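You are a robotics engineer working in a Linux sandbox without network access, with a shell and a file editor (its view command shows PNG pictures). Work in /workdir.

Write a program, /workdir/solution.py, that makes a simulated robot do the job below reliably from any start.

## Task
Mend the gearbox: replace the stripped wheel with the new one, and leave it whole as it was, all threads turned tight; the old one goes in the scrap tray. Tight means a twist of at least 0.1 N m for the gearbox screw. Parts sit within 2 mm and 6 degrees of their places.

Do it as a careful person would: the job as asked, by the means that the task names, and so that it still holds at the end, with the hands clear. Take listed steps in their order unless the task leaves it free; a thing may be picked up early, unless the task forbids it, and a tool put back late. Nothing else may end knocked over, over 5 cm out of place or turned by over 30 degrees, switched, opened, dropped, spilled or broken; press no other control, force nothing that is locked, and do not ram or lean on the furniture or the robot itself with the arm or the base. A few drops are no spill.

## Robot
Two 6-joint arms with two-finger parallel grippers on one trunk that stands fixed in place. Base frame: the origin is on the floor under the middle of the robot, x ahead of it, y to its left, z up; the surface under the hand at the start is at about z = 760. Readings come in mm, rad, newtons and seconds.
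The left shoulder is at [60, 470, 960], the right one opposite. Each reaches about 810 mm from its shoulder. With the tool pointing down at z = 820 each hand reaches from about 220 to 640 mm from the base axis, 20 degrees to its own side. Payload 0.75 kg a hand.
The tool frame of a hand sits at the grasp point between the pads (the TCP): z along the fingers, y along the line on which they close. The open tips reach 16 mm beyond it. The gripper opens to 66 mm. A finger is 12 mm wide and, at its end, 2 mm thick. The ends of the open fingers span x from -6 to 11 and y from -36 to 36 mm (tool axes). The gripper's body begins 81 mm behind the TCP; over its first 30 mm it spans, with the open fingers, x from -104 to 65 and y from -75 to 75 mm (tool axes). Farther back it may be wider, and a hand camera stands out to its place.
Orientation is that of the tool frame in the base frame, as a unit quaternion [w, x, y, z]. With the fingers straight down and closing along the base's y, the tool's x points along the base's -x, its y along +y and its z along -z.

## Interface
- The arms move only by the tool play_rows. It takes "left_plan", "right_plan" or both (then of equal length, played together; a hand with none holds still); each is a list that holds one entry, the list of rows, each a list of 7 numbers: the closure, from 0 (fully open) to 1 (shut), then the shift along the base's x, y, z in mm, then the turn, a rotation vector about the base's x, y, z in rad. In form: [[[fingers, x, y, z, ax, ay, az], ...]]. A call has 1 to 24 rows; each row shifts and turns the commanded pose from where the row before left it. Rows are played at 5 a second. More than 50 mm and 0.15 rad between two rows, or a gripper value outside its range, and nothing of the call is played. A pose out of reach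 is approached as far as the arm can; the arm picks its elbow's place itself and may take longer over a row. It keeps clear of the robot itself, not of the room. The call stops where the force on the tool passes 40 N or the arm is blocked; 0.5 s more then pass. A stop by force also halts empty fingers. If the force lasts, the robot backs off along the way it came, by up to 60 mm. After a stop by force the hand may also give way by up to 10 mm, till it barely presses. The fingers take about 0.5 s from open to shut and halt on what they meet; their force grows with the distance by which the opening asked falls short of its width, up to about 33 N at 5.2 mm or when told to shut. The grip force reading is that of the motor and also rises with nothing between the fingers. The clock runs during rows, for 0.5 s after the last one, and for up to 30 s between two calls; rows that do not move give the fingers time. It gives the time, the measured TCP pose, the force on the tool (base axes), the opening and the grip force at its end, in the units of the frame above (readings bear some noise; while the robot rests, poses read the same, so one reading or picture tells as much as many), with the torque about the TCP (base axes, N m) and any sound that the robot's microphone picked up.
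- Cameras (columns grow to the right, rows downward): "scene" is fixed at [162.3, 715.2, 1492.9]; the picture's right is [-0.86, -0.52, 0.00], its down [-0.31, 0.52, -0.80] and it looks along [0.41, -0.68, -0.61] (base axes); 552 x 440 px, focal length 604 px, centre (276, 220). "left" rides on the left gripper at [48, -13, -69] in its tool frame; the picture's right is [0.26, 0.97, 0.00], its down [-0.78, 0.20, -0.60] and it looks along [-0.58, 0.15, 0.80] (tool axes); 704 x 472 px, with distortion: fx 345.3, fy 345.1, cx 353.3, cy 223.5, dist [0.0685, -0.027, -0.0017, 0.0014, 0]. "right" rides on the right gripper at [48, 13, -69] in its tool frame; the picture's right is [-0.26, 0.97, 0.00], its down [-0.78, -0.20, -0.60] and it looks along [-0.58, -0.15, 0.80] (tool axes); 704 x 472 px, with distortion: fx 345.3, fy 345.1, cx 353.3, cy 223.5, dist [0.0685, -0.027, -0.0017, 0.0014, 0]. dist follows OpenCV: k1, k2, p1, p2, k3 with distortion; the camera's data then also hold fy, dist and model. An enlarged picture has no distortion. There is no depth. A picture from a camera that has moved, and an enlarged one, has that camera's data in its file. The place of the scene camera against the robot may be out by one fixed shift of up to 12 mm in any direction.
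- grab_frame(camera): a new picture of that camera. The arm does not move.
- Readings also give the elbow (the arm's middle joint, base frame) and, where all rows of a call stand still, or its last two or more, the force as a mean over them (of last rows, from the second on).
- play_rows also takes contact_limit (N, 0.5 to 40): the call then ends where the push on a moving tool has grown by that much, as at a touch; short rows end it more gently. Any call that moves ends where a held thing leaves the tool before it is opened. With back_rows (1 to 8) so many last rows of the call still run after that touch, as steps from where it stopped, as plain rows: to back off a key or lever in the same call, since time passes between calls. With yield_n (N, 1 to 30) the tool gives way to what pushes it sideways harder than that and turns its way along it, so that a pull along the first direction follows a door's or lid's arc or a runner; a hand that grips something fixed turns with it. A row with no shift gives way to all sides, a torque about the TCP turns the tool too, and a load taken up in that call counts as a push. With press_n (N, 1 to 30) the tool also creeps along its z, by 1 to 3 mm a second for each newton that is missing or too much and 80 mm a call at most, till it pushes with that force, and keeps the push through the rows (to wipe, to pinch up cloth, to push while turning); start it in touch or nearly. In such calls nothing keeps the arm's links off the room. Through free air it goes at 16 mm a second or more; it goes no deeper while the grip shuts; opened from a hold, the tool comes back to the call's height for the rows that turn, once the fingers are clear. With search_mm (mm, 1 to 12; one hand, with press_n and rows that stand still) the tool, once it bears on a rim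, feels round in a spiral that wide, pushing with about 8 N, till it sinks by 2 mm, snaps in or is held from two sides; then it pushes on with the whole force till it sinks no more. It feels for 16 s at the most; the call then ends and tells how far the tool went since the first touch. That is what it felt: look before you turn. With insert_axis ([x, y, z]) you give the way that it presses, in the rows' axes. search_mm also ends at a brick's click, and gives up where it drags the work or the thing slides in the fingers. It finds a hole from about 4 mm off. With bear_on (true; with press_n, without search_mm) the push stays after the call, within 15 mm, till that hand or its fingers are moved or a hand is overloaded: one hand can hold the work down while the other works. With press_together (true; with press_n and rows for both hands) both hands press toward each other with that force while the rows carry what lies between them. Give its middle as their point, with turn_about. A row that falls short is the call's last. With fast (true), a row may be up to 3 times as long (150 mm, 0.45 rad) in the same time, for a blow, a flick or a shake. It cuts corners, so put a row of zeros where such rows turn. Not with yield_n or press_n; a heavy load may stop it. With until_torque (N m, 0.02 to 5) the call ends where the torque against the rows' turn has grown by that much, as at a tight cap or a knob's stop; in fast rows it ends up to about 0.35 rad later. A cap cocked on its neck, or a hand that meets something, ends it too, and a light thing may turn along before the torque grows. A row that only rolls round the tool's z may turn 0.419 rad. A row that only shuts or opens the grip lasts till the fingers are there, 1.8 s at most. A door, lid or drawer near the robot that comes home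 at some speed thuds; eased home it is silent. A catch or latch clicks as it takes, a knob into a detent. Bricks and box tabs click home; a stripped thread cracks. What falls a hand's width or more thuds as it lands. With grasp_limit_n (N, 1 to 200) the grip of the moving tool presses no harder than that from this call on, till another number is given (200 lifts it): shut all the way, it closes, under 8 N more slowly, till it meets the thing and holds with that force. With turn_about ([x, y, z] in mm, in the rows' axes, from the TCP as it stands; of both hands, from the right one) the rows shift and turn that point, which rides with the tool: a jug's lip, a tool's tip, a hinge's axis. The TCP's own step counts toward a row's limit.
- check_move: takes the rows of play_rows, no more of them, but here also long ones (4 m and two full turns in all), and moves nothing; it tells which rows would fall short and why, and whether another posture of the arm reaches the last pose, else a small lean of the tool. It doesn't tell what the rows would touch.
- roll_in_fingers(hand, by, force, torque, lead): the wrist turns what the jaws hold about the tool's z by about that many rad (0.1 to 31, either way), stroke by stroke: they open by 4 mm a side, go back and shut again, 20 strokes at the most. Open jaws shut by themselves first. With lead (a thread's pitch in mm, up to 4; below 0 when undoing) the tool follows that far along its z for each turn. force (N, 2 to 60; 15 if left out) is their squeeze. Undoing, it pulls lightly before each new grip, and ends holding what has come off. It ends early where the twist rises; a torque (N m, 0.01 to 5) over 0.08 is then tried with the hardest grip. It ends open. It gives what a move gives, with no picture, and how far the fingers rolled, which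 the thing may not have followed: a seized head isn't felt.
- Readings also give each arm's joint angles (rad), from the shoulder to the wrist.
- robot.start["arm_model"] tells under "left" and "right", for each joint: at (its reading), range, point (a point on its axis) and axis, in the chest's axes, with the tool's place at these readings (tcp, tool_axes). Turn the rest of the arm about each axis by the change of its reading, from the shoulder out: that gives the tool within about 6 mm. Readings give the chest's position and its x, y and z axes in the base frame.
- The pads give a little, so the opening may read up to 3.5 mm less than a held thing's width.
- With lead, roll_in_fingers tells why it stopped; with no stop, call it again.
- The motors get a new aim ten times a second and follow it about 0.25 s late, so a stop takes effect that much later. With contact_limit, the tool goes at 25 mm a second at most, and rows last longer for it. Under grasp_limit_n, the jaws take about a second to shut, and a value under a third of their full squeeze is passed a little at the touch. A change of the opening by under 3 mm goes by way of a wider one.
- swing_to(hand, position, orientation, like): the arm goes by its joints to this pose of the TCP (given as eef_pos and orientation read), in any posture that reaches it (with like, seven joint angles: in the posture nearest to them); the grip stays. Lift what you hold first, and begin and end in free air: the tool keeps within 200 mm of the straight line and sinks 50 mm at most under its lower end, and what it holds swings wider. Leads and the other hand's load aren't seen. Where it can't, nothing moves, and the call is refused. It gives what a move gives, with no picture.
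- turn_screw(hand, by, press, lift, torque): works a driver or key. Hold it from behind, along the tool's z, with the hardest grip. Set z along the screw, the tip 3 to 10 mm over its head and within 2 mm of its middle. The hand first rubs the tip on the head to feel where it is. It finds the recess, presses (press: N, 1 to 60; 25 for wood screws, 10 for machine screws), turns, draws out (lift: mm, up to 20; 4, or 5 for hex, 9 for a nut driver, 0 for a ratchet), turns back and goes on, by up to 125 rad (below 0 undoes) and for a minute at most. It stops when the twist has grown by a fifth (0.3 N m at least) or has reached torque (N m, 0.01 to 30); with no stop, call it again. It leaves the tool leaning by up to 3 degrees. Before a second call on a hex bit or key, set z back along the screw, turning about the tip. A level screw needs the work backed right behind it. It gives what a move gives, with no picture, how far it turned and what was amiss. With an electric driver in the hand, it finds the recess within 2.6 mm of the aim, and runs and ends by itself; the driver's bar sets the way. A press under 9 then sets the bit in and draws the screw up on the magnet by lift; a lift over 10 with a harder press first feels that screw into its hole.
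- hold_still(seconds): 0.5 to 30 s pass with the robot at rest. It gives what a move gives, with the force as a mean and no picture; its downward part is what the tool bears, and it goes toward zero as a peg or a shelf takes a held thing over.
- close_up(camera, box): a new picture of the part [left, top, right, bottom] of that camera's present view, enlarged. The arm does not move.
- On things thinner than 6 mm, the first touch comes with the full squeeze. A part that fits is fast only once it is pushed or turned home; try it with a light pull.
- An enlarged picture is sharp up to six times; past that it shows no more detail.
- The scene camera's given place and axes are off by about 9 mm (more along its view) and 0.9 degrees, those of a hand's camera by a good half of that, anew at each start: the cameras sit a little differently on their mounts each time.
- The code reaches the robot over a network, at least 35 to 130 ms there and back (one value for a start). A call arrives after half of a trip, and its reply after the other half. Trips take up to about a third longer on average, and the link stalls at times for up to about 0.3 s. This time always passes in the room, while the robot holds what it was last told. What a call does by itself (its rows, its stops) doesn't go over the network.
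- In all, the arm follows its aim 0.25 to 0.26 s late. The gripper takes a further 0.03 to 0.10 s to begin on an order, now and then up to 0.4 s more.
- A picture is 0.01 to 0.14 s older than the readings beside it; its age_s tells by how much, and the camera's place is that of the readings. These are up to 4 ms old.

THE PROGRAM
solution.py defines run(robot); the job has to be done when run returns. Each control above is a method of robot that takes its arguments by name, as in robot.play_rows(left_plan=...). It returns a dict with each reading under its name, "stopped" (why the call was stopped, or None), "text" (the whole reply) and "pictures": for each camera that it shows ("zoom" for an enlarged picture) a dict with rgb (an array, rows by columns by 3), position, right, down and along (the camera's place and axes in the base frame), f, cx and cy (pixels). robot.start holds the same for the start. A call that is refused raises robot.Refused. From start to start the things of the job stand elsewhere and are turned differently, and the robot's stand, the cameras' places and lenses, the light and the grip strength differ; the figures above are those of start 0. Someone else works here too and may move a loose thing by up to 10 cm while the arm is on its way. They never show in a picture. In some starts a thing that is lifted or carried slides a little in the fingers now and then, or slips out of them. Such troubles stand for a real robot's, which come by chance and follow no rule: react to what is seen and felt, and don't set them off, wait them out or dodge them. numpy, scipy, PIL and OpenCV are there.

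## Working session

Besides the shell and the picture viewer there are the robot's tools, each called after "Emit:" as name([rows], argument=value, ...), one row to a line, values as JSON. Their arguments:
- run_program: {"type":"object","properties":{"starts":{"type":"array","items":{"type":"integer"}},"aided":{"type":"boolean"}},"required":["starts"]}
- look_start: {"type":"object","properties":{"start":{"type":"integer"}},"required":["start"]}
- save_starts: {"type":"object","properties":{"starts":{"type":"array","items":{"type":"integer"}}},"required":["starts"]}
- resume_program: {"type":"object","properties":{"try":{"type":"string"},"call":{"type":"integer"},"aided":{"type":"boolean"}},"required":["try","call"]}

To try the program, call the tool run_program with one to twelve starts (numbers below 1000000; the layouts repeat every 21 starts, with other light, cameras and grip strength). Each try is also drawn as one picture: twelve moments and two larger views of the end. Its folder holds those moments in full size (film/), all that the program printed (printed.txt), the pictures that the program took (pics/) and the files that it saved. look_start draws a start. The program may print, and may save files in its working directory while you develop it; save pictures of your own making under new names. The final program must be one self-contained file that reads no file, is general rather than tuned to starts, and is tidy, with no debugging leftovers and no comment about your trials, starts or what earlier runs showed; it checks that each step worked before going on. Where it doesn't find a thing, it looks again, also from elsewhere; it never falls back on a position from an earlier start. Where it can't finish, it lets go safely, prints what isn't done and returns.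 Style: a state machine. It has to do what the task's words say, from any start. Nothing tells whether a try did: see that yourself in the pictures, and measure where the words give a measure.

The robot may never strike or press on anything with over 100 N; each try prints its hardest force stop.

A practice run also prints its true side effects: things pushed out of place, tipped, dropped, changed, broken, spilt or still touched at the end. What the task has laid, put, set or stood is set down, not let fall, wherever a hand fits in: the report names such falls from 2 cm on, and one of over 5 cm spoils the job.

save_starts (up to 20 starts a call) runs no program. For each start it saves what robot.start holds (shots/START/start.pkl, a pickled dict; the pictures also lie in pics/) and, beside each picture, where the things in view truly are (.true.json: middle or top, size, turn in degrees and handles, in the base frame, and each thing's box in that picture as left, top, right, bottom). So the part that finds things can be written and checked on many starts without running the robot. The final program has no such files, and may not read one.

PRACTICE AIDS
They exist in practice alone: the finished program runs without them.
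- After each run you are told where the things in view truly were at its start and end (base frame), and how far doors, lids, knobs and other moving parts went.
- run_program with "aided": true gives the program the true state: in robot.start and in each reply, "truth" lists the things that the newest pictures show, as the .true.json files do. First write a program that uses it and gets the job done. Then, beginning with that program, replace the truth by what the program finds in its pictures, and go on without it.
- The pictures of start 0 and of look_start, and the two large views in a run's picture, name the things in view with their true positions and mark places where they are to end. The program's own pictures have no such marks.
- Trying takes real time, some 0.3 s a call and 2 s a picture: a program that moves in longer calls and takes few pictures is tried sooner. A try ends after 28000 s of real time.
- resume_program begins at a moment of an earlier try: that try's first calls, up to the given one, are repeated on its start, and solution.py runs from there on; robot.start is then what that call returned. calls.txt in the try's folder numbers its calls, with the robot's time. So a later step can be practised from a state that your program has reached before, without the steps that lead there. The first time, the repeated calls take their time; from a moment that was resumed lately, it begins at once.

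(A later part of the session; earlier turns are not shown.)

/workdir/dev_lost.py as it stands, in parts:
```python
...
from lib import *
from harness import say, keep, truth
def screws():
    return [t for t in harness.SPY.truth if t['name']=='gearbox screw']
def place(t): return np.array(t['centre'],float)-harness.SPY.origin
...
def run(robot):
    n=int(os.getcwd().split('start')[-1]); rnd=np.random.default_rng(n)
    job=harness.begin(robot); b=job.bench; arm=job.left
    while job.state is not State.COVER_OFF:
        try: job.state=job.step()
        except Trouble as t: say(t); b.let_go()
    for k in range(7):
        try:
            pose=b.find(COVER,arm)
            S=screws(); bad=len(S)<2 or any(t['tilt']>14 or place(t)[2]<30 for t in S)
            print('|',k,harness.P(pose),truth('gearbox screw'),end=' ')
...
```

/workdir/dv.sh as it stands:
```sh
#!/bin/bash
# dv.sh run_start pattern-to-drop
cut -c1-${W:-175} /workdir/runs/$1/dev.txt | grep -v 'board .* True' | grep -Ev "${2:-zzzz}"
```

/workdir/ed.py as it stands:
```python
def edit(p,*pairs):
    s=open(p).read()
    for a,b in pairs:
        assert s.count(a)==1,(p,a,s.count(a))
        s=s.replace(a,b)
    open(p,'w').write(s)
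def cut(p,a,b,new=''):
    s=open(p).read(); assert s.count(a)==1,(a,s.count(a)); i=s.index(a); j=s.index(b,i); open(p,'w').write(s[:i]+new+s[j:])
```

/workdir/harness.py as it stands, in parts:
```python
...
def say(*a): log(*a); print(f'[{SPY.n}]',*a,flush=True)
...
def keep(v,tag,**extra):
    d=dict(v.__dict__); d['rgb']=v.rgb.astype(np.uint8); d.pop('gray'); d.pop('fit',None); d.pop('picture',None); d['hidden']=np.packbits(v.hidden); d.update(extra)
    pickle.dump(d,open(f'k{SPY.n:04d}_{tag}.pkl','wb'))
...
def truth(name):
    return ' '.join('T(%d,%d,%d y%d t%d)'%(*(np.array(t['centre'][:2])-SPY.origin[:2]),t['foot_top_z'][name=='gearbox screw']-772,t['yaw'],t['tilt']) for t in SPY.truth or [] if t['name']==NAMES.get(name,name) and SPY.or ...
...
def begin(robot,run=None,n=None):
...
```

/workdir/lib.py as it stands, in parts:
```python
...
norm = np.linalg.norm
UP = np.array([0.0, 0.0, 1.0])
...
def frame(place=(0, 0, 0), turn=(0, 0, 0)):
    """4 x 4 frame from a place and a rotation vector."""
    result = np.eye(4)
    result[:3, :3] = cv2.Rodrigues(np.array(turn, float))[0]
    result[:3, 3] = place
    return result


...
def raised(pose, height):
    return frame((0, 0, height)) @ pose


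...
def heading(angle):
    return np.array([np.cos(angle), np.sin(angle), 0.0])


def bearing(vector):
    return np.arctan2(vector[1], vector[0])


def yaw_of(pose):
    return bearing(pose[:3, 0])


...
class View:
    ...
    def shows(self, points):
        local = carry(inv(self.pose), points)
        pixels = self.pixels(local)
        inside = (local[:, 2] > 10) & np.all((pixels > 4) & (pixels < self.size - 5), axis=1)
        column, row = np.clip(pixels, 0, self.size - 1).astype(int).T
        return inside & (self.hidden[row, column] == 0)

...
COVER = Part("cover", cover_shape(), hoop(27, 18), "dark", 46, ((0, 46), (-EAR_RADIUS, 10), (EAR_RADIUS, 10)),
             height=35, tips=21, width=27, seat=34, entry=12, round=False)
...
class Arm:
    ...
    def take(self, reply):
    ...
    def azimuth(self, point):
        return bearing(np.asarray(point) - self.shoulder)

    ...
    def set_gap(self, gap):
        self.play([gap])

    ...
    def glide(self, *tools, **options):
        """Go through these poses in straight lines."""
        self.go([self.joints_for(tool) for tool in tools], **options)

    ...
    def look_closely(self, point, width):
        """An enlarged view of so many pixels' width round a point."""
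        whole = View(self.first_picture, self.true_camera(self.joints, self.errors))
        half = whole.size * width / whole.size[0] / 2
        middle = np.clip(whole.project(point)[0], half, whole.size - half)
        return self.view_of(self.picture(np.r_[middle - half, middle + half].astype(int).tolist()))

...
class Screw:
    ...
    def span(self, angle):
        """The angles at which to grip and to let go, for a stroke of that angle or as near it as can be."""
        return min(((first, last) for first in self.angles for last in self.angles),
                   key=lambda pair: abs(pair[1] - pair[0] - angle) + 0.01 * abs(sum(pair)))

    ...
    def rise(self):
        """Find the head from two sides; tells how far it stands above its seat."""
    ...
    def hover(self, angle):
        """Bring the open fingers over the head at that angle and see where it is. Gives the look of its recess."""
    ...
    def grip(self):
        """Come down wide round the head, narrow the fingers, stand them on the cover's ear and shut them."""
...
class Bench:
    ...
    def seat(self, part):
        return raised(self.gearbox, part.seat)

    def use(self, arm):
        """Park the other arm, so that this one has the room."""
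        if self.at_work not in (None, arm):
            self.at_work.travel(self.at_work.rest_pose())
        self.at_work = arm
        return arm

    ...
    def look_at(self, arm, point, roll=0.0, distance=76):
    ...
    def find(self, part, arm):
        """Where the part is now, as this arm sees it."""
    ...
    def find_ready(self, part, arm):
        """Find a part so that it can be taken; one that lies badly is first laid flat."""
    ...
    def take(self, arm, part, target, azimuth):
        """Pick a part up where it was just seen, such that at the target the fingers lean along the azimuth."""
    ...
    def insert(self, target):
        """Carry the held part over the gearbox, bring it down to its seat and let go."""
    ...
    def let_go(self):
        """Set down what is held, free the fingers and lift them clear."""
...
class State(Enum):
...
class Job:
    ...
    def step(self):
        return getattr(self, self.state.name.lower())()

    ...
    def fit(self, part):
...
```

Emit:
run_program(starts=[147,148,149,150,152,155,157,163], aided=true)

```text
start 147: the program ran to its end; ended at 398 s after 219 calls; force stops 0; side effects: none; picture: runs/050_start147/film.png
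truly, at the start (base frame, mm): wheel middle [479.0, 178.0, 786.0], turned 69.0 degrees; gearbox cover middle [405.0, -10.0, 824.0], turned -125.0 degrees; gearbox screw middle [374.0, -55.0, 812.0], turned -90.0 degrees; scrap top [500.0, -280.0, 776.0], turned -90.0 degrees; yellow stubby screwdriver middle [375.0, -261.0, 820.0], turned 96.0 degrees; spare wiper motor middle [423.0, -69.0, 802.0], turned -90.0 degrees; gearbox kit board middle [445.0, -30.0, 784.0], turned -90.0 degrees; scrap tray middle [500.0, -280.0, 785.0], turned -90.0 degrees; red motor switch middle [638.0, -260.0, 878.0], turned to 12.0 degrees (shut -12.0, open 12.0); black switch box middle [638.0, -260.0, 865.0], turned -90.0 degrees; red battery lead middle [693.0, -100.0, 880.0]; red crocodile clip middle [759.0, -128.0, 963.0], turned -85.0 degrees; gearbox leaflet middle [724.0, 256.0, 893.0], turned -91.0 degrees; red supply lead middle [650.0, -400.0, 861.0]
truly, at the end (base frame, mm): wheel middle [479.0, 178.0, 786.0], turned 69.0 degrees; gearbox cover middle [405.0, -11.0, 824.0], turned -124.0 degrees; gearbox screw middle [437.0, 35.0, 818.0], turned 111.0 degrees; gearbox screw middle [374.0, -55.0, 818.0], turned 17.0 degrees; scrap top [500.0, -280.0, 776.0], turned -90.0 degrees; spare wiper motor middle [424.0, -70.0, 802.0], turned -90.0 degrees; gearbox kit board middle [445.0, -30.0, 784.0], turned -90.0 degrees; yellow stubby screwdriver middle [375.0, -261.0, 820.0], turned 96.0 degrees; red battery lead middle [693.0, -100.0, 880.0]; scrap tray middle [500.0, -280.0, 785.0], turned -90.0 degrees; red motor switch middle [638.0, -260.0, 878.0], turned to 12.0 degrees (shut -12.0, open 12.0); black switch box middle [638.0, -260.0, 865.0], turned -90.0 degrees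; red supply lead middle [650.0, -400.0, 861.0]; red crocodile clip middle [759.0, -128.0, 963.0], turned -85.0 degrees; gearbox leaflet middle [724.0, 256.0, 893.0], turned -91.0 degrees; lead battery middle [793.0, -131.0, 908.0], turned -85.0 degrees
truly, parts that move: red motor switch turns from -12 (shut) to 12 (open) degrees: 12 at the start, 12 to 12 on the way, 12 at the end; yellow pointer turns from 0 (shut) to 140 (open) degrees: 97 at the start, 97 to 97 on the way, 97 at the end
0@0 1@33 Traceback (most recent call last):
  File "/workdir/harness.py", line 157, in run
    try: f(robot)
         ~^^^^^^^
  File "solution.py", line 19, in run
    print('|',k,harness.P(pose),truth('gearbox screw'),end=' ')
    ~~~~~^^^^^^^^^^^^^^^^^^^^^^^^^^^^^^^^^^^^^^^^^^^^^^^^^^^^^^
TypeError: say() got an unexpected keyword argument 'end'
[219] END t 398 cpu 35

start 148: the program ran to its end; ended at 389 s after 211 calls; force stops 0; side effects: none; picture: runs/050_start148/film.png
truly, at the start (base frame, mm): wheel middle [407.0, 101.0, 786.0], turned 125.0 degrees; gearbox cover middle [405.0, -60.0, 824.0], turned -125.0 degrees; gearbox screw middle [437.0, -15.0, 812.0], turned -90.0 degrees; gearbox screw middle [374.0, -105.0, 812.0], turned -90.0 degrees; scrap top [500.0, -330.0, 776.0], turned -90.0 degrees; yellow stubby screwdriver middle [375.0, -311.0, 820.0], turned 96.0 degrees; red motor switch middle [638.0, -311.0, 878.0], turned to 12.0 degrees (shut -12.0, open 12.0); scrap tray middle [500.0, -330.0, 785.0], turned -90.0 degrees; black switch box middle [638.0, -310.0, 865.0], turned -90.0 degrees; spare wiper motor middle [423.0, -119.0, 802.0], turned -90.0 degrees; gearbox kit board middle [445.0, -80.0, 784.0], turned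 -90.0 degrees; red battery lead middle [693.0, -150.0, 880.0]; red supply lead middle [650.0, -450.0, 861.0]; red crocodile clip middle [758.0, -178.0, 963.0], turned -85.0 degrees; black battery lead middle [751.0, -327.0, 895.0]; loose-ended white wire middle [754.0, -374.0, 880.0]
truly, at the end (base frame, mm): wheel middle [407.0, 101.0, 786.0], turned 125.0 degrees; gearbox cover middle [406.0, -58.0, 824.0], turned -126.0 degrees; gearbox screw middle [438.0, -14.0, 818.0], turned 9.0 degrees; gearbox screw middle [374.0, -103.0, 818.0], turned 172.0 degrees; scrap top [500.0, -330.0, 776.0], turned -90.0 degrees; spare wiper motor middle [423.0, -118.0, 802.0], turned -91.0 degrees; gearbox kit board middle [445.0, -80.0, 784.0], turned -90.0 degrees; yellow stubby screwdriver middle [375.0, -311.0, 820.0], turned 96.0 degrees; red battery lead middle [693.0, -150.0, 880.0]; scrap tray middle [500.0, -330.0, 785.0], turned -90.0 degrees; red motor switch middle [638.0, -311.0, 878.0], turned to 12.0 degrees (shut -12.0, open 12.0); black switch box middle [638.0, -310.0, 865.0], turned -90.0 degrees; red crocodile clip middle [758.0, -178.0, 963.0], turned -85.0 degrees; red supply lead middle [650.0, -450.0, 861.0]; lead battery middle [793.0, -181.0, 908.0], turned -85.0 degrees; gearbox leaflet middle [743.0, 229.0, 893.0], turned -85.0 degrees
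truly, parts that move: red motor switch turns from -12 (shut) to 12 (open) degrees: 12 at the start, 12 to 12 on the way, 12 at the end
0@0 1@33 Traceback (most recent call last):
  File "/workdir/harness.py", line 157, in run
    try: f(robot)
         ~^^^^^^^
  File "solution.py", line 19, in run
    print('|',k,harness.P(pose),truth('gearbox screw'),end=' ')
    ~~~~~^^^^^^^^^^^^^^^^^^^^^^^^^^^^^^^^^^^^^^^^^^^^^^^^^^^^^^
TypeError: say() got an unexpected keyword argument 'end'
[211] END t 389 cpu 35

start 149: the program ran to its end; ended at 368 s after 197 calls; force stops 0; side effects: none; picture: runs/050_start149/film.png
truly, at the start (base frame, mm): wheel middle [447.0, 164.0, 786.0], turned 82.0 degrees; gearbox cover middle [455.0, -60.0, 824.0], turned -125.0 degrees; gearbox screw middle [424.0, -105.0, 812.0], turned -90.0 degrees; scrap top [550.0, -330.0, 776.0], turned -90.0 degrees; yellow stubby screwdriver middle [425.0, -311.0, 820.0], turned 96.0 degrees; spare wiper motor middle [473.0, -119.0, 802.0], turned -90.0 degrees; gearbox kit board middle [495.0, -80.0, 784.0], turned -90.0 degrees; scrap tray middle [550.0, -330.0, 785.0], turned -90.0 degrees; red motor switch middle [688.0, -310.0, 878.0], turned to 12.0 degrees (shut -12.0, open 12.0)
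truly, at the end (base frame, mm): wheel middle [447.0, 164.0, 786.0], turned 82.0 degrees; gearbox cover middle [455.0, -57.0, 824.0], turned -125.0 degrees; gearbox screw middle [486.0, -12.0, 818.0], turned 129.0 degrees; gearbox screw middle [423.0, -102.0, 818.0], turned -26.0 degrees; scrap top [550.0, -330.0, 776.0], turned -90.0 degrees; spare wiper motor middle [473.0, -116.0, 802.0], turned -90.0 degrees; gearbox kit board middle [495.0, -80.0, 784.0], turned -90.0 degrees; yellow stubby screwdriver middle [425.0, -311.0, 820.0], turned 96.0 degrees; red battery lead middle [743.0, -150.0, 880.0]; scrap tray middle [550.0, -330.0, 785.0], turned -90.0 degrees; red motor switch middle [688.0, -310.0, 878.0], turned to 12.0 degrees (shut -12.0, open 12.0); black switch box middle [688.0, -310.0, 865.0], turned -90.0 degrees; red crocodile clip middle [809.0, -178.0, 963.0], turned -85.0 degrees; gearbox leaflet middle [766.0, 210.0, 893.0], turned -98.0 degrees; lead battery middle [843.0, -181.0, 908.0], turned -85.0 degrees; red supply lead middle [700.0, -450.0, 861.0]
truly, parts that move: red motor switch turns from -12 (shut) to 12 (open) degrees: 12 at the start, 12 to 12 on the way, 12 at the end
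0@0 1@33 Traceback (most recent call last):
  File "/workdir/harness.py", line 157, in run
    try: f(robot)
         ~^^^^^^^
  File "solution.py", line 19, in run
    print('|',k,harness.P(pose),truth('gearbox screw'),end=' ')
    ~~~~~^^^^^^^^^^^^^^^^^^^^^^^^^^^^^^^^^^^^^^^^^^^^^^^^^^^^^^
TypeError: say() got an unexpected keyword argument 'end'
[197] END t 368 cpu 36

start 150: the program ran to its end; ended at 377 s after 225 calls; force stops 0; side effects: none; picture: runs/050_start150/film.png
truly, at the start (base frame, mm): wheel middle [361.0, 225.0, 786.0], turned 8.0 degrees; gearbox cover middle [355.0, 90.0, 824.0], turned -125.0 degrees; gearbox screw middle [387.0, 135.0, 812.0], turned -90.0 degrees; gearbox screw middle [324.0, 45.0, 812.0], turned -90.0 degrees; scrap top [450.0, -180.0, 776.0], turned -90.0 degrees; yellow stubby screwdriver middle [325.0, -161.0, 820.0], turned 96.0 degrees; spare wiper motor middle [373.0, 31.0, 802.0], turned -90.0 degrees; scrap tray middle [450.0, -180.0, 785.0], turned -90.0 degrees; red motor switch middle [588.0, -160.0, 878.0], turned to 12.0 degrees (shut -12.0, open 12.0); gearbox kit board middle [395.0, 70.0, 784.0], turned -90.0 degrees; black switch box middle [588.0, -160.0, 865.0], turned -90.0 degrees; red battery lead middle [643.0, 0.0, 880.0]; red supply lead middle [600.0, -300.0, 861.0]; red crocodile clip middle [709.0, -28.0, 963.0], turned -85.0 degrees; black battery lead middle [701.0, -177.0, 895.0]; loose-ended white wire middle [704.0, -224.0, 880.0]
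truly, at the end (base frame, mm): wheel middle [361.0, 225.0, 786.0], turned 9.0 degrees; gearbox cover middle [354.0, 89.0, 824.0], turned -123.0 degrees; gearbox screw middle [385.0, 135.0, 818.0], turned -149.0 degrees; gearbox screw middle [323.0, 44.0, 818.0], turned -144.0 degrees; scrap top [450.0, -180.0, 776.0], turned -90.0 degrees; spare wiper motor middle [373.0, 31.0, 802.0], turned -89.0 degrees; gearbox kit board middle [395.0, 70.0, 784.0], turned -90.0 degrees; yellow stubby screwdriver middle [325.0, -162.0, 820.0], turned 96.0 degrees; red battery lead middle [643.0, 0.0, 880.0]; scrap tray middle [450.0, -180.0, 785.0], turned -90.0 degrees; red supply lead middle [600.0, -300.0, 861.0]; black test lead middle [619.0, -393.0, 871.0]; red motor switch middle [588.0, -160.0, 878.0], turned to 12.0 degrees (shut -12.0, open 12.0); black switch box middle [588.0, -160.0, 865.0], turned -90.0 degrees; black crocodile clip middle [667.0, -345.0, 886.0], turned -90.0 degrees; red crocodile clip middle [709.0, -28.0, 963.0], turned -85.0 degrees
truly, parts that move: red motor switch turns from -12 (shut) to 12 (open) degrees: 12 at the start, 12 to 12 on the way, 12 at the end; yellow pointer turns from 0 (shut) to 140 (open) degrees: 97 at the start, 97 to 97 on the way, 97 at the end
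0@0 1@33 Traceback (most recent call last):
  File "/workdir/harness.py", line 157, in run
    try: f(robot)
         ~^^^^^^^
  File "solution.py", line 19, in run
    print('|',k,harness.P(pose),truth('gearbox screw'),end=' ')
    ~~~~~^^^^^^^^^^^^^^^^^^^^^^^^^^^^^^^^^^^^^^^^^^^^^^^^^^^^^^
TypeError: say() got an unexpected keyword argument 'end'
[225] END t 377 cpu 34

start 152: the program ran to its end; ended at 401 s after 216 calls; force stops 0; side effects: none; picture: runs/050_start152/film.png
truly, at the start (base frame, mm): wheel middle [568.0, 354.0, 783.0], turned -16.0 degrees; gearbox cover middle [455.0, 40.0, 824.0], turned -125.0 degrees; gearbox screw middle [424.0, -5.0, 812.0], turned -90.0 degrees; scrap top [550.0, -230.0, 776.0], turned -90.0 degrees; yellow stubby screwdriver middle [425.0, -211.0, 820.0], turned 96.0 degrees; spare wiper motor middle [473.0, -19.0, 802.0], turned -90.0 degrees; gearbox kit board middle [495.0, 20.0, 784.0], turned -90.0 degrees; scrap tray middle [550.0, -230.0, 785.0], turned -90.0 degrees; red motor switch middle [688.0, -211.0, 878.0], turned to 12.0 degrees (shut -12.0, open 12.0); black switch box middle [688.0, -210.0, 865.0], turned -90.0 degrees; gearbox leaflet middle [754.0, 316.0, 893.0], turned -93.0 degrees; red battery lead middle [743.0, -50.0, 880.0]
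truly, at the end (base frame, mm): wheel middle [568.0, 354.0, 783.0], turned -16.0 degrees; gearbox cover middle [455.0, 39.0, 824.0], turned -124.0 degrees; gearbox screw middle [487.0, 85.0, 818.0], turned -29.0 degrees; gearbox screw middle [424.0, -5.0, 818.0], turned -22.0 degrees; scrap top [550.0, -230.0, 776.0], turned -90.0 degrees; spare wiper motor middle [474.0, -19.0, 802.0], turned -90.0 degrees; gearbox kit board middle [495.0, 20.0, 784.0], turned -90.0 degrees; yellow stubby screwdriver middle [425.0, -211.0, 820.0], turned 96.0 degrees; red battery lead middle [743.0, -50.0, 880.0]; scrap tray middle [550.0, -230.0, 785.0], turned -90.0 degrees; red motor switch middle [688.0, -211.0, 878.0], turned to 12.0 degrees (shut -12.0, open 12.0); black switch box middle [688.0, -210.0, 865.0], turned -90.0 degrees; red crocodile clip middle [809.0, -78.0, 963.0], turned -85.0 degrees; gearbox leaflet middle [754.0, 316.0, 893.0], turned -93.0 degrees; lead battery middle [843.0, -81.0, 908.0], turned -85.0 degrees; red supply lead middle [700.0, -350.0, 861.0]
truly, parts that move: red motor switch turns from -12 (shut) to 12 (open) degrees: 12 at the start, 12 to 12 on the way, 12 at the end; yellow pointer turns from 0 (shut) to 140 (open) degrees: 97 at the start, 97 to 97 on the way, 97 at the end
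0@0 1@32 Traceback (most recent call last):
  File "/workdir/harness.py", line 157, in run
    try: f(robot)
         ~^^^^^^^
  File "solution.py", line 19, in run
    print('|',k,harness.P(pose),truth('gearbox screw'),end=' ')
    ~~~~~^^^^^^^^^^^^^^^^^^^^^^^^^^^^^^^^^^^^^^^^^^^^^^^^^^^^^^
TypeError: say() got an unexpected keyword argument 'end'
[216] END t 401 cpu 36

start 155: the program ran to its end; ended at 388 s after 234 calls; force stops 0; side effects: none; picture: runs/050_start155/film.png
truly, at the start (base frame, mm): wheel middle [503.0, 286.0, 786.0], turned -73.0 degrees; gearbox cover middle [405.0, 90.0, 824.0], turned -125.0 degrees; gearbox screw middle [437.0, 135.0, 812.0], turned -90.0 degrees; gearbox screw middle [374.0, 45.0, 812.0], turned -90.0 degrees; scrap top [500.0, -180.0, 776.0], turned -90.0 degrees; yellow stubby screwdriver middle [374.0, -161.0, 820.0], turned 95.0 degrees; spare wiper motor middle [423.0, 31.0, 802.0], turned -90.0 degrees; scrap tray middle [500.0, -180.0, 785.0], turned -90.0 degrees; gearbox kit board middle [445.0, 70.0, 784.0], turned -90.0 degrees; red motor switch middle [638.0, -160.0, 878.0], turned to 12.0 degrees (shut -12.0, open 12.0); black switch box middle [638.0, -160.0, 865.0], turned -90.0 degrees; red battery lead middle [693.0, 0.0, 880.0]; red supply lead middle [650.0, -300.0, 861.0]; black battery lead middle [751.0, -177.0, 895.0]
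truly, at the end (base frame, mm): wheel middle [504.0, 286.0, 786.0], turned -73.0 degrees; gearbox cover middle [404.0, 89.0, 824.0], turned -123.0 degrees; gearbox screw middle [435.0, 134.0, 818.0], turned -39.0 degrees; gearbox screw middle [374.0, 44.0, 818.0], turned 55.0 degrees; scrap top [500.0, -180.0, 776.0], turned -90.0 degrees; spare wiper motor middle [423.0, 30.0, 802.0], turned -89.0 degrees; gearbox kit board middle [445.0, 70.0, 784.0], turned -90.0 degrees; yellow stubby screwdriver middle [375.0, -162.0, 820.0], turned 96.0 degrees; red battery lead middle [693.0, 0.0, 880.0]; scrap tray middle [500.0, -180.0, 785.0], turned -90.0 degrees; red motor switch middle [638.0, -160.0, 878.0], turned to 12.0 degrees (shut -12.0, open 12.0); black switch box middle [638.0, -160.0, 865.0], turned -90.0 degrees; red supply lead middle [650.0, -300.0, 861.0]; black test lead middle [669.0, -393.0, 871.0]; lead battery middle [793.0, -31.0, 908.0], turned -85.0 degrees; gearbox leaflet middle [741.0, 360.0, 893.0], turned -92.0 degrees
truly, parts that move: red motor switch turns from -12 (shut) to 12 (open) degrees: 12 at the start, 12 to 12 on the way, 12 at the end
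0@0 1@33 Traceback (most recent call last):
  File "/workdir/harness.py", line 157, in run
    try: f(robot)
         ~^^^^^^^
  File "solution.py", line 19, in run
    print('|',k,harness.P(pose),truth('gearbox screw'),end=' ')
    ~~~~~^^^^^^^^^^^^^^^^^^^^^^^^^^^^^^^^^^^^^^^^^^^^^^^^^^^^^^
TypeError: say() got an unexpected keyword argument 'end'
[234] END t 388 cpu 36

start 157: the program ran to its end; ended at 420 s after 235 calls; force stops 0; side effects: none; picture: runs/050_start157/film.png
truly, at the start (base frame, mm): wheel middle [580.0, 304.0, 786.0], turned 177.0 degrees; gearbox cover middle [455.0, 90.0, 824.0], turned -125.0 degrees; gearbox screw middle [487.0, 135.0, 812.0], turned -90.0 degrees; gearbox screw middle [424.0, 45.0, 812.0], turned -90.0 degrees; scrap top [550.0, -180.0, 776.0], turned -90.0 degrees; yellow stubby screwdriver middle [425.0, -161.0, 820.0], turned 96.0 degrees; spare wiper motor middle [473.0, 31.0, 802.0], turned -90.0 degrees; scrap tray middle [550.0, -180.0, 785.0], turned -90.0 degrees; gearbox kit board middle [495.0, 70.0, 784.0], turned -90.0 degrees; red motor switch middle [688.0, -160.0, 878.0], turned to 12.0 degrees (shut -12.0, open 12.0); black switch box middle [688.0, -160.0, 865.0], turned -90.0 degrees; red supply lead middle [700.0, -300.0, 861.0]; red battery lead middle [743.0, 0.0, 880.0]
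truly, at the end (base frame, mm): wheel middle [580.0, 304.0, 786.0], turned 177.0 degrees; gearbox cover middle [455.0, 88.0, 824.0], turned -124.0 degrees; gearbox screw middle [487.0, 134.0, 818.0], turned -103.0 degrees; gearbox screw middle [424.0, 44.0, 818.0], turned 26.0 degrees; scrap top [550.0, -180.0, 776.0], turned -90.0 degrees; spare wiper motor middle [474.0, 30.0, 802.0], turned -90.0 degrees; gearbox kit board middle [495.0, 70.0, 784.0], turned -90.0 degrees; yellow stubby screwdriver middle [425.0, -162.0, 820.0], turned 96.0 degrees; red battery lead middle [743.0, 0.0, 880.0]; scrap tray middle [550.0, -180.0, 785.0], turned -90.0 degrees; red motor switch middle [688.0, -160.0, 878.0], turned to 12.0 degrees (shut -12.0, open 12.0); black switch box middle [688.0, -160.0, 865.0], turned -90.0 degrees; red crocodile clip middle [809.0, -28.0, 963.0], turned -85.0 degrees; driver kit board middle [605.0, 70.0, 544.0], turned -90.0 degrees; lead battery middle [843.0, -31.0, 908.0], turned -85.0 degrees; red supply lead middle [700.0, -300.0, 861.0]
truly, parts that move: red motor switch turns from -12 (shut) to 12 (open) degrees: 12 at the start, 12 to 12 on the way, 12 at the end
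0@0 1@33 Traceback (most recent call last):
  File "/workdir/harness.py", line 157, in run
    try: f(robot)
         ~^^^^^^^
  File "solution.py", line 19, in run
    print('|',k,harness.P(pose),truth('gearbox screw'),end=' ')
    ~~~~~^^^^^^^^^^^^^^^^^^^^^^^^^^^^^^^^^^^^^^^^^^^^^^^^^^^^^^
TypeError: say() got an unexpected keyword argument 'end'
[235] END t 420 cpu 35

start 163: the program ran to its end; ended at 413 s after 238 calls; force stops 0; side effects: none; picture: runs/050_start163/film.png
truly, at the start (base frame, mm): wheel middle [451.0, 425.0, 786.0], turned -140.0 degrees; gearbox cover middle [405.0, 140.0, 824.0], turned -125.0 degrees; gearbox screw middle [437.0, 185.0, 812.0], turned -90.0 degrees; gearbox screw middle [374.0, 95.0, 812.0], turned -90.0 degrees; scrap top [500.0, -130.0, 776.0], turned -90.0 degrees; yellow stubby screwdriver middle [375.0, -111.0, 820.0], turned 96.0 degrees; spare wiper motor middle [423.0, 81.0, 802.0], turned -90.0 degrees; scrap tray middle [500.0, -130.0, 785.0], turned -90.0 degrees; red motor switch middle [638.0, -110.0, 878.0], turned to 12.0 degrees (shut -12.0, open 12.0); gearbox kit board middle [445.0, 120.0, 784.0], turned -90.0 degrees; black switch box middle [638.0, -110.0, 865.0], turned -90.0 degrees; red supply lead middle [650.0, -250.0, 861.0]; red battery lead middle [693.0, 50.0, 880.0]; red crocodile clip middle [759.0, 22.0, 963.0], turned -85.0 degrees; black battery lead middle [751.0, -127.0, 895.0]; yellow pointer middle [737.0, -240.0, 901.0], turned to 97.0 degrees (shut 0.0, open 140.0)
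truly, at the end (base frame, mm): wheel middle [451.0, 425.0, 786.0], turned -140.0 degrees; gearbox cover middle [404.0, 140.0, 824.0], turned -125.0 degrees; gearbox screw middle [436.0, 186.0, 818.0], turned -50.0 degrees; gearbox screw middle [373.0, 96.0, 818.0], turned 83.0 degrees; scrap top [500.0, -130.0, 776.0], turned -90.0 degrees; spare wiper motor middle [423.0, 82.0, 802.0], turned -90.0 degrees; gearbox kit board middle [445.0, 120.0, 784.0], turned -90.0 degrees; yellow stubby screwdriver middle [375.0, -112.0, 820.0], turned 96.0 degrees; red battery lead middle [693.0, 50.0, 880.0]; scrap tray middle [500.0, -130.0, 785.0], turned -90.0 degrees; red motor switch middle [638.0, -110.0, 878.0], turned to 12.0 degrees (shut -12.0, open 12.0); black switch box middle [638.0, -110.0, 865.0], turned -90.0 degrees; red crocodile clip middle [759.0, 22.0, 963.0], turned -85.0 degrees; red supply lead middle [650.0, -250.0, 861.0]; black test lead middle [669.0, -343.0, 871.0]; gearbox leaflet middle [715.0, 413.0, 893.0], turned -97.0 degrees
truly, parts that move: red motor switch turns from -12 (shut) to 12 (open) degrees: 12 at the start, 12 to 12 on the way, 12 at the end; yellow pointer turns from 0 (shut) to 140 (open) degrees: 97 at the start, 97 to 97 on the way, 97 at the end
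0@0 1@33 Traceback (most recent call last):
  File "/workdir/harness.py", line 157, in run
    try: f(robot)
         ~^^^^^^^
  File "solution.py", line 19, in run
    print('|',k,harness.P(pose),truth('gearbox screw'),end=' ')
    ~~~~~^^^^^^^^^^^^^^^^^^^^^^^^^^^^^^^^^^^^^^^^^^^^^^^^^^^^^^
TypeError: say() got an unexpected keyword argument 'end'
[238] END t 413 cpu 36
```

```bash
cd /workdir && python3 - <<'E'
from ed import edit
edit('dev_lost.py',("from harness import say, keep, truth","from harness import say, keep, truth\nfrom builtins import print\nRESUME=None"),
 ("job=harness.begin(robot);","job=harness.begin(robot,*(RESUME or ()));"))
E
sed "s/^RESUME=None/RESUME=('050_start149',197)/" dev_lost.py > solution.py; tail -3 runs/050_start149/dev.txt
```

```text
    ~~~~~^^^^^^^^^^^^^^^^^^^^^^^^^^^^^^^^^^^^^^^^^^^^^^^^^^^^^^
TypeError: say() got an unexpected keyword argument 'end'
[197 368] END t 368 cpu 36
```

Emit:
resume_program(try="050_start149", call=197, aided=true)

```text
start 149: the program ran to its end; ended at 630 s after 156 calls; force stops 0; side effects: none; picture: runs/051_start149/film.png
truly, at the start (base frame, mm): wheel middle [447.0, 164.0, 786.0], turned 82.0 degrees; gearbox cover middle [455.0, -60.0, 824.0], turned -125.0 degrees; gearbox screw middle [424.0, -105.0, 812.0], turned -90.0 degrees; scrap top [550.0, -330.0, 776.0], turned -90.0 degrees; yellow stubby screwdriver middle [425.0, -311.0, 820.0], turned 96.0 degrees; spare wiper motor middle [473.0, -119.0, 802.0], turned -90.0 degrees; gearbox kit board middle [495.0, -80.0, 784.0], turned -90.0 degrees; scrap tray middle [550.0, -330.0, 785.0], turned -90.0 degrees; red motor switch middle [688.0, -310.0, 878.0], turned to 12.0 degrees (shut -12.0,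 open 12.0)
truly, at the end (base frame, mm): wheel middle [447.0, 165.0, 786.0], turned 82.0 degrees; gearbox cover middle [454.0, -57.0, 824.0], turned -125.0 degrees; gearbox screw middle [486.0, -11.0, 818.0], turned 167.0 degrees; gearbox screw middle [423.0, -102.0, 818.0], turned -19.0 degrees; scrap top [549.0, -329.0, 776.0], turned -90.0 degrees; spare wiper motor middle [472.0, -116.0, 802.0], turned -90.0 degrees; gearbox kit board middle [495.0, -79.0, 784.0], turned -90.0 degrees; yellow stubby screwdriver middle [424.0, -310.0, 820.0], turned 96.0 degrees; scrap tray middle [549.0, -329.0, 785.0], turned -90.0 degrees; red battery lead middle [743.0, -150.0, 880.0]; red motor switch middle [688.0, -310.0, 878.0], turned to 12.0 degrees (shut -12.0, open 12.0); black switch box middle [688.0, -310.0, 865.0], turned -90.0 degrees; red crocodile clip middle [809.0, -178.0, 963.0], turned -85.0 degrees
truly, parts that move: red motor switch turns from -12 (shut) to 12 (open) degrees: 12 at the start, 12 to 12 on the way, 12 at the end
| 0 (-0.0,3.9,34.1 y54.5 t1.0) T(31,48,53 y130 t0) T(-32,-42,53 y-32 t0) | 1 (-0.8,3.4,33.8 y54.2 t0.4) T(32,48,53 y127 t0) T(-32,-42,53 y-25 t0) [255] the left hand does not get down to its place
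| 2 (-33.6,127.9,0.1 y53.4 t0.7) T(0,171,15 y153 t0) T(-66,84,15 y-18 t0) [333] READY T(31,48,53 y167 t0) T(-32,-43,53 y-19 t0)
[353] LAST T(31,48,53 y167 t0) T(-32,-43,53 y-19 t0)
[353] END t 630 cpu 39
```

```bash
cd /workdir && cp solution_048.py solution.py && W=190 ./dv.sh 051_start149 'zzzz' | head -50
```

```text
[200 372]   spot cover 25 (-0.0,3.9,34.1 y54.5 t1.0) n104 s0.70 dev0.9 dark T(0,3,34 y-125 t0) 4.0s
[203 379]   spot cover 25 (0.1,4.0,33.9 y55.1 t0.4) n120 s0.77 dev0.4 dark T(0,3,34 y-125 t0) 3.5s
[203 379]   pick cover (0.1,4.0,33.9 y55.1 t0.4) lean 22.4 rel 22 room 12.8 58.9
[213 403]    down x8 miss (0.2,-0.0,0.9) lead (0.1,0.6,-11.7,-4.0,-0.2,-0.8) F [1.9, -1.9, 2.8] bend 0.75
[215 405]   picked gap 26.8 F [0.7, -1.8, -6.3]
[218 407]   hold cover True gap 26.6 (4.0,-1.8,83.9 y54.8 t1.1) n98 s0.82 dev0.5 step (-1.0,-0.1,0.2,-0.3,-0.1,0.3) T(4,-2,83 y-125 t1)
[220 411]    down x2 miss (-0.8,0.2,-0.2) lead (1.3,1.5,-15.2,-5.6,0.4,2.5) F [1.7, -0.6, 4.3] bend 0.70
[223 414]   lowered 3.7 (0.6,2.0,37.7 y55.1 t0.8) F [3.3, -4.8, 12.4] gap 26.6
[223 414]   release cover (0.6,2.0,37.7 y55.1 t0.8)
[229 420]   spot cover 25 (-0.8,3.4,33.8 y54.2 t0.4) n122 s0.79 dev1.2 dark T(0,3,34 y-126 t0) 3.1s
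[232 426]   spot cover 25 (-0.8,3.4,34.0 y54.2 t0.4) n125 s0.79 dev0.4 dark T(0,3,34 y-126 t0) 3.8s
[232 426]   pick cover (-0.8,3.4,34.0 y54.2 t0.4) lean 22.5 rel 23 room 12.8 59.0
[238 441]    down x4 miss (-0.4,1.1,-1.8) lead (-0.3,0.1,-16.4,-0.9,2.7,-0.6) F [1.1, -1.4, 4.1] bend 0.75
[240 443]   picked gap 26.3 F [0.2, 0.8, -5.5]
[243 445]   hold cover True gap 26.3 (3.5,-0.9,73.8 y55.4 t4.4) n98 s0.80 dev1.2 step (-0.7,0.0,1.0,-0.8,-4.7,-0.4) T(3,-1,70 y-125 t4)
[255 472]    down x12 miss (-1.8,0.7,-7.1) lead (1.2,-5.9,-12.8,-0.9,-3.3,4.5) F [-4.4, 6.1, 0.9] bend 0.35
[255 472] the left hand does not get down to its place
[259 476]   hold cover True gap 26.4 (-32.6,126.8,79.8 y54.0 t2.3) n90 s0.73 dev1.7 step (0.3,-0.1,0.2,1.6,-1.6,1.5) T(-33,127,76 y-127 t2)
[261 481]    down x2 miss (-0.2,2.0,-0.7) lead (-0.1,-7.6,-1.4,-2.7,-7.0,-0.2) F [-0.4, 2.3, 1.6] bend 1.49
[263 483]   lowered 0.5 (-33.8,128.8,0.5 y54.6 t0.8) F [-1.9, 1.4, 4.1] gap 26.4
[263 483]   release cover (-33.8,128.8,0.5 y54.6 t0.8)
[269 489]   spot cover 25 (-33.6,127.9,0.1 y53.4 t0.7) n137 s0.87 dev0.8 dark T(-33,127,0 y-127 t0) 3.1s
[272 495]   spot cover 25 (-33.4,127.9,0.1 y53.3 t0.7) n134 s0.85 dev0.6 dark T(-33,127,0 y-127 t0) 3.5s
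[276 503]   housing (-0.8,3.1,0.0 y55.1 t0.0) n134 s0.74 dev2.2
[276 503]   seated cover False (-1.1,3.5,31.8 y54.8 t0.2) n93 s0.60 dev1.3 dark T(-33,127,0 y-127 t0)
[280 509]   spot cover 25 (-33.3,127.9,-0.0 y53.2 t0.6) n140 s0.89 dev0.5 dark T(-33,127,0 y-127 t0) 3.4s
[280 509]   pick cover (-33.3,127.9,-0.0 y53.2 t0.6) lean 22.1 rel 23 room 73.5 89.4
[284 520]    down x2 miss (-1.0,0.3,-1.0) lead (-0.3,-2.1,-1.0,-0.7,-3.3,-1.7) F [1.0, -0.8, 2.9] bend 1.58
[286 523]   picked gap 26.3 F [-0.4, -0.7, -5.4]
[289 525]   hold cover True gap 26.2 (-3.7,6.9,72.5 y54.7 t0.8) n98 s0.84 dev0.4 step (0.4,-0.0,0.2,-0.4,-0.7,0.2) T(-3,5,72 y-125 t1)
[297 543]    down x8 miss (0.9,-0.0,-0.7) lead (-0.2,-5.5,-14.6,-0.8,1.1,2.3) F [-5.5, 7.3, 1.1] bend 0.67
[299 545]   lowered 9.6 (1.0,1.3,43.6 y55.1 t0.4) F [2.0, -2.7, 2.2] gap 26.2
[301 546]   hold cover True gap 26.2 (1.5,1.1,78.4 y54.9 t0.4) n92 s0.79 dev0.4 step (0.0,-0.0,-0.0,0.4,-0.2,0.0) T(2,0,78 y-125 t0)
[306 557]    down x5 miss (-0.3,-0.3,-1.3) lead (1.1,-5.1,-11.4,-0.8,3.1,0.5) F [0.5, 0.0, 2.1] bend 0.66
[307 558]   lowered 16.1 (0.9,1.5,50.1 y55.2 t0.6) F [2.1, -2.7, 4.1] gap 26.2
[309 560]   hold cover True gap 26.1 (0.9,2.1,72.8 y55.2 t0.3) n96 s0.82 dev0.2 step (0.0,0.0,0.1,0.2,0.1,-0.1) T(1,1,72 y-125 t0)
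[310 562]    down x1 miss (0.3,-1.3,-0.5) lead (1.1,-1.1,-15.4,-0.8,5.3,0.0) F [-2.3, 4.9, 2.0] bend 0.67
[313 565]   lowered 6.0 (2.5,1.6,40.0 y55.2 t0.2) F [3.6, -3.5, 6.7] gap 26.1
[315 566]   hold cover True gap 26.3 (1.7,1.8,75.1 y55.3 t0.2) n98 s0.84 dev0.1 step (-0.0,-0.0,0.0,0.1,-0.1,-0.1) T(2,1,75 y-125 t0)
[325 589]    down x10 miss (0.4,-0.2,-0.2) lead (1.2,-2.2,-15.4,-0.8,4.0,0.1) F [-3.0, 5.1, 1.0] bend 0.68
[328 592]   lowered 0.8 (-1.2,3.7,34.8 y54.9 t1.0) F [-8.2, 10.4, 3.6] gap 26.3
[328 592]   release cover (-1.2,3.7,34.8 y54.9 t1.0)
[333 598]   seated cover True (-1.2,3.2,33.6 y54.5 t0.5) n118 s0.77 dev1.0 dark T(-1,2,34 y-125 t0)
[333 598] READY T(31,48,53 y167 t0) T(-32,-43,53 y-19 t0)
[353 630] LAST T(31,48,53 y167 t0) T(-32,-43,53 y-19 t0)
[353 630] END t 630 cpu 39
```

```bash
cd /workdir && cat > dev_lost.py <<'E'
import sys,os,pickle; sys.path.insert(0,'/workdir')
import harness, numpy as np
from lib import *
from harness import say, keep, truth
from builtins import print
RESUME=None
def screws():
    return [t for t in harness.SPY.truth if t['name']=='gearbox screw']
def place(t): return np.array(t['centre'],float)-harness.SPY.origin
def astray(t): return t['tilt']>14 or place(t)[2]<30
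def pull_out(job,s,rnd):
    job.bench.use(s.arm); a=s.arm
    s.rise(); s.hover(s.span(.5)[0]); s.grip()
    a.glide(raised(a.tool,8),raised(a.tool,18))
    a.glide(frame(rnd.uniform(13,24)*heading(bearing(s.place)+rnd.uniform(-1.1,1.1)))@a.tool)
    a.set_gap(20); harness.SPY.hold_still(seconds=1.5); a.glide(raised(a.tool,25)); s.angle=None
@harness.guarded
def run(robot):
    n=int(os.getcwd().split('start')[-1]); rnd=np.random.default_rng(n)
    job=harness.begin(robot,*(RESUME or ())); b=job.bench; arm=job.left
    while job.state is not State.COVER_OFF:
        try: job.state=job.step()
        except Trouble as t: say(t); b.let_go()
    bad=False
    for k in range(6 if n in (147,150,155,163) else 0):
        try:
            pose=b.find_ready(COVER,arm)
            S=screws(); bad=len(S)<2 or any(map(astray,S))
            print('|',k,truth('gearbox screw'),end=' ')
            if bad or k==5: break
            seated=abs(pose[2,3]-34)<1.5 and norm(pose[:2,3])<6
            if seated: b.gearbox=frame(pose[:3,3]*[1,1,0],UP*yaw_of(pose))
            b.take(arm,COVER,b.seat(COVER),arm.azimuth(np.zeros(3)))
            if not seated: b.insert(b.seat(COVER)); continue
            arm.set_gap(COVER.width+rnd.uniform(3,8)); harness.SPY.hold_still(seconds=1); b.held=None
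            arm.set_gap(45); arm.glide(raised(arm.tool,20))
        except Trouble as t: say(t); b.let_go()
    for _ in range(3*(n in (147,150,155,163))):
        try:
            b.find(COVER,arm); job.fit(COVER); break
        except Trouble as t: say(t); b.let_go()
    if not bad:
        for s in job.screws:
            try: pull_out(job,s,rnd)
            except Trouble as t: say(t); b.let_go()
    for s in job.screws:
        for roll in (0,1.7,-1.7):
            v=b.look_at(s.arm,s.place*1.3,roll,distance=110); S=screws()
            keep(v,'wide',truth=[(place(t),t['yaw'],t['tilt']) for t in S],ear=s.place,gearbox=b.gearbox)
            for t in S:
                if astray(t) and norm(place(t)[:2]-s.place[:2])<75 and v.shows(place(t)[None])[0]:
                    keep(s.arm.look_closely(place(t),120),'close',truth=[(place(t),t['yaw'],t['tilt'])],ear=s.place,gearbox=b.gearbox)
    job.state=State.DO_UP_SCREWS
    say('LAST',truth('gearbox screw'))
E
python3 -m pyflakes dev_lost.py 2>/dev/null | grep -v "may be undefined\|unable to detect"; cp dev_lost.py solution.py
```

```text
(no output)
```

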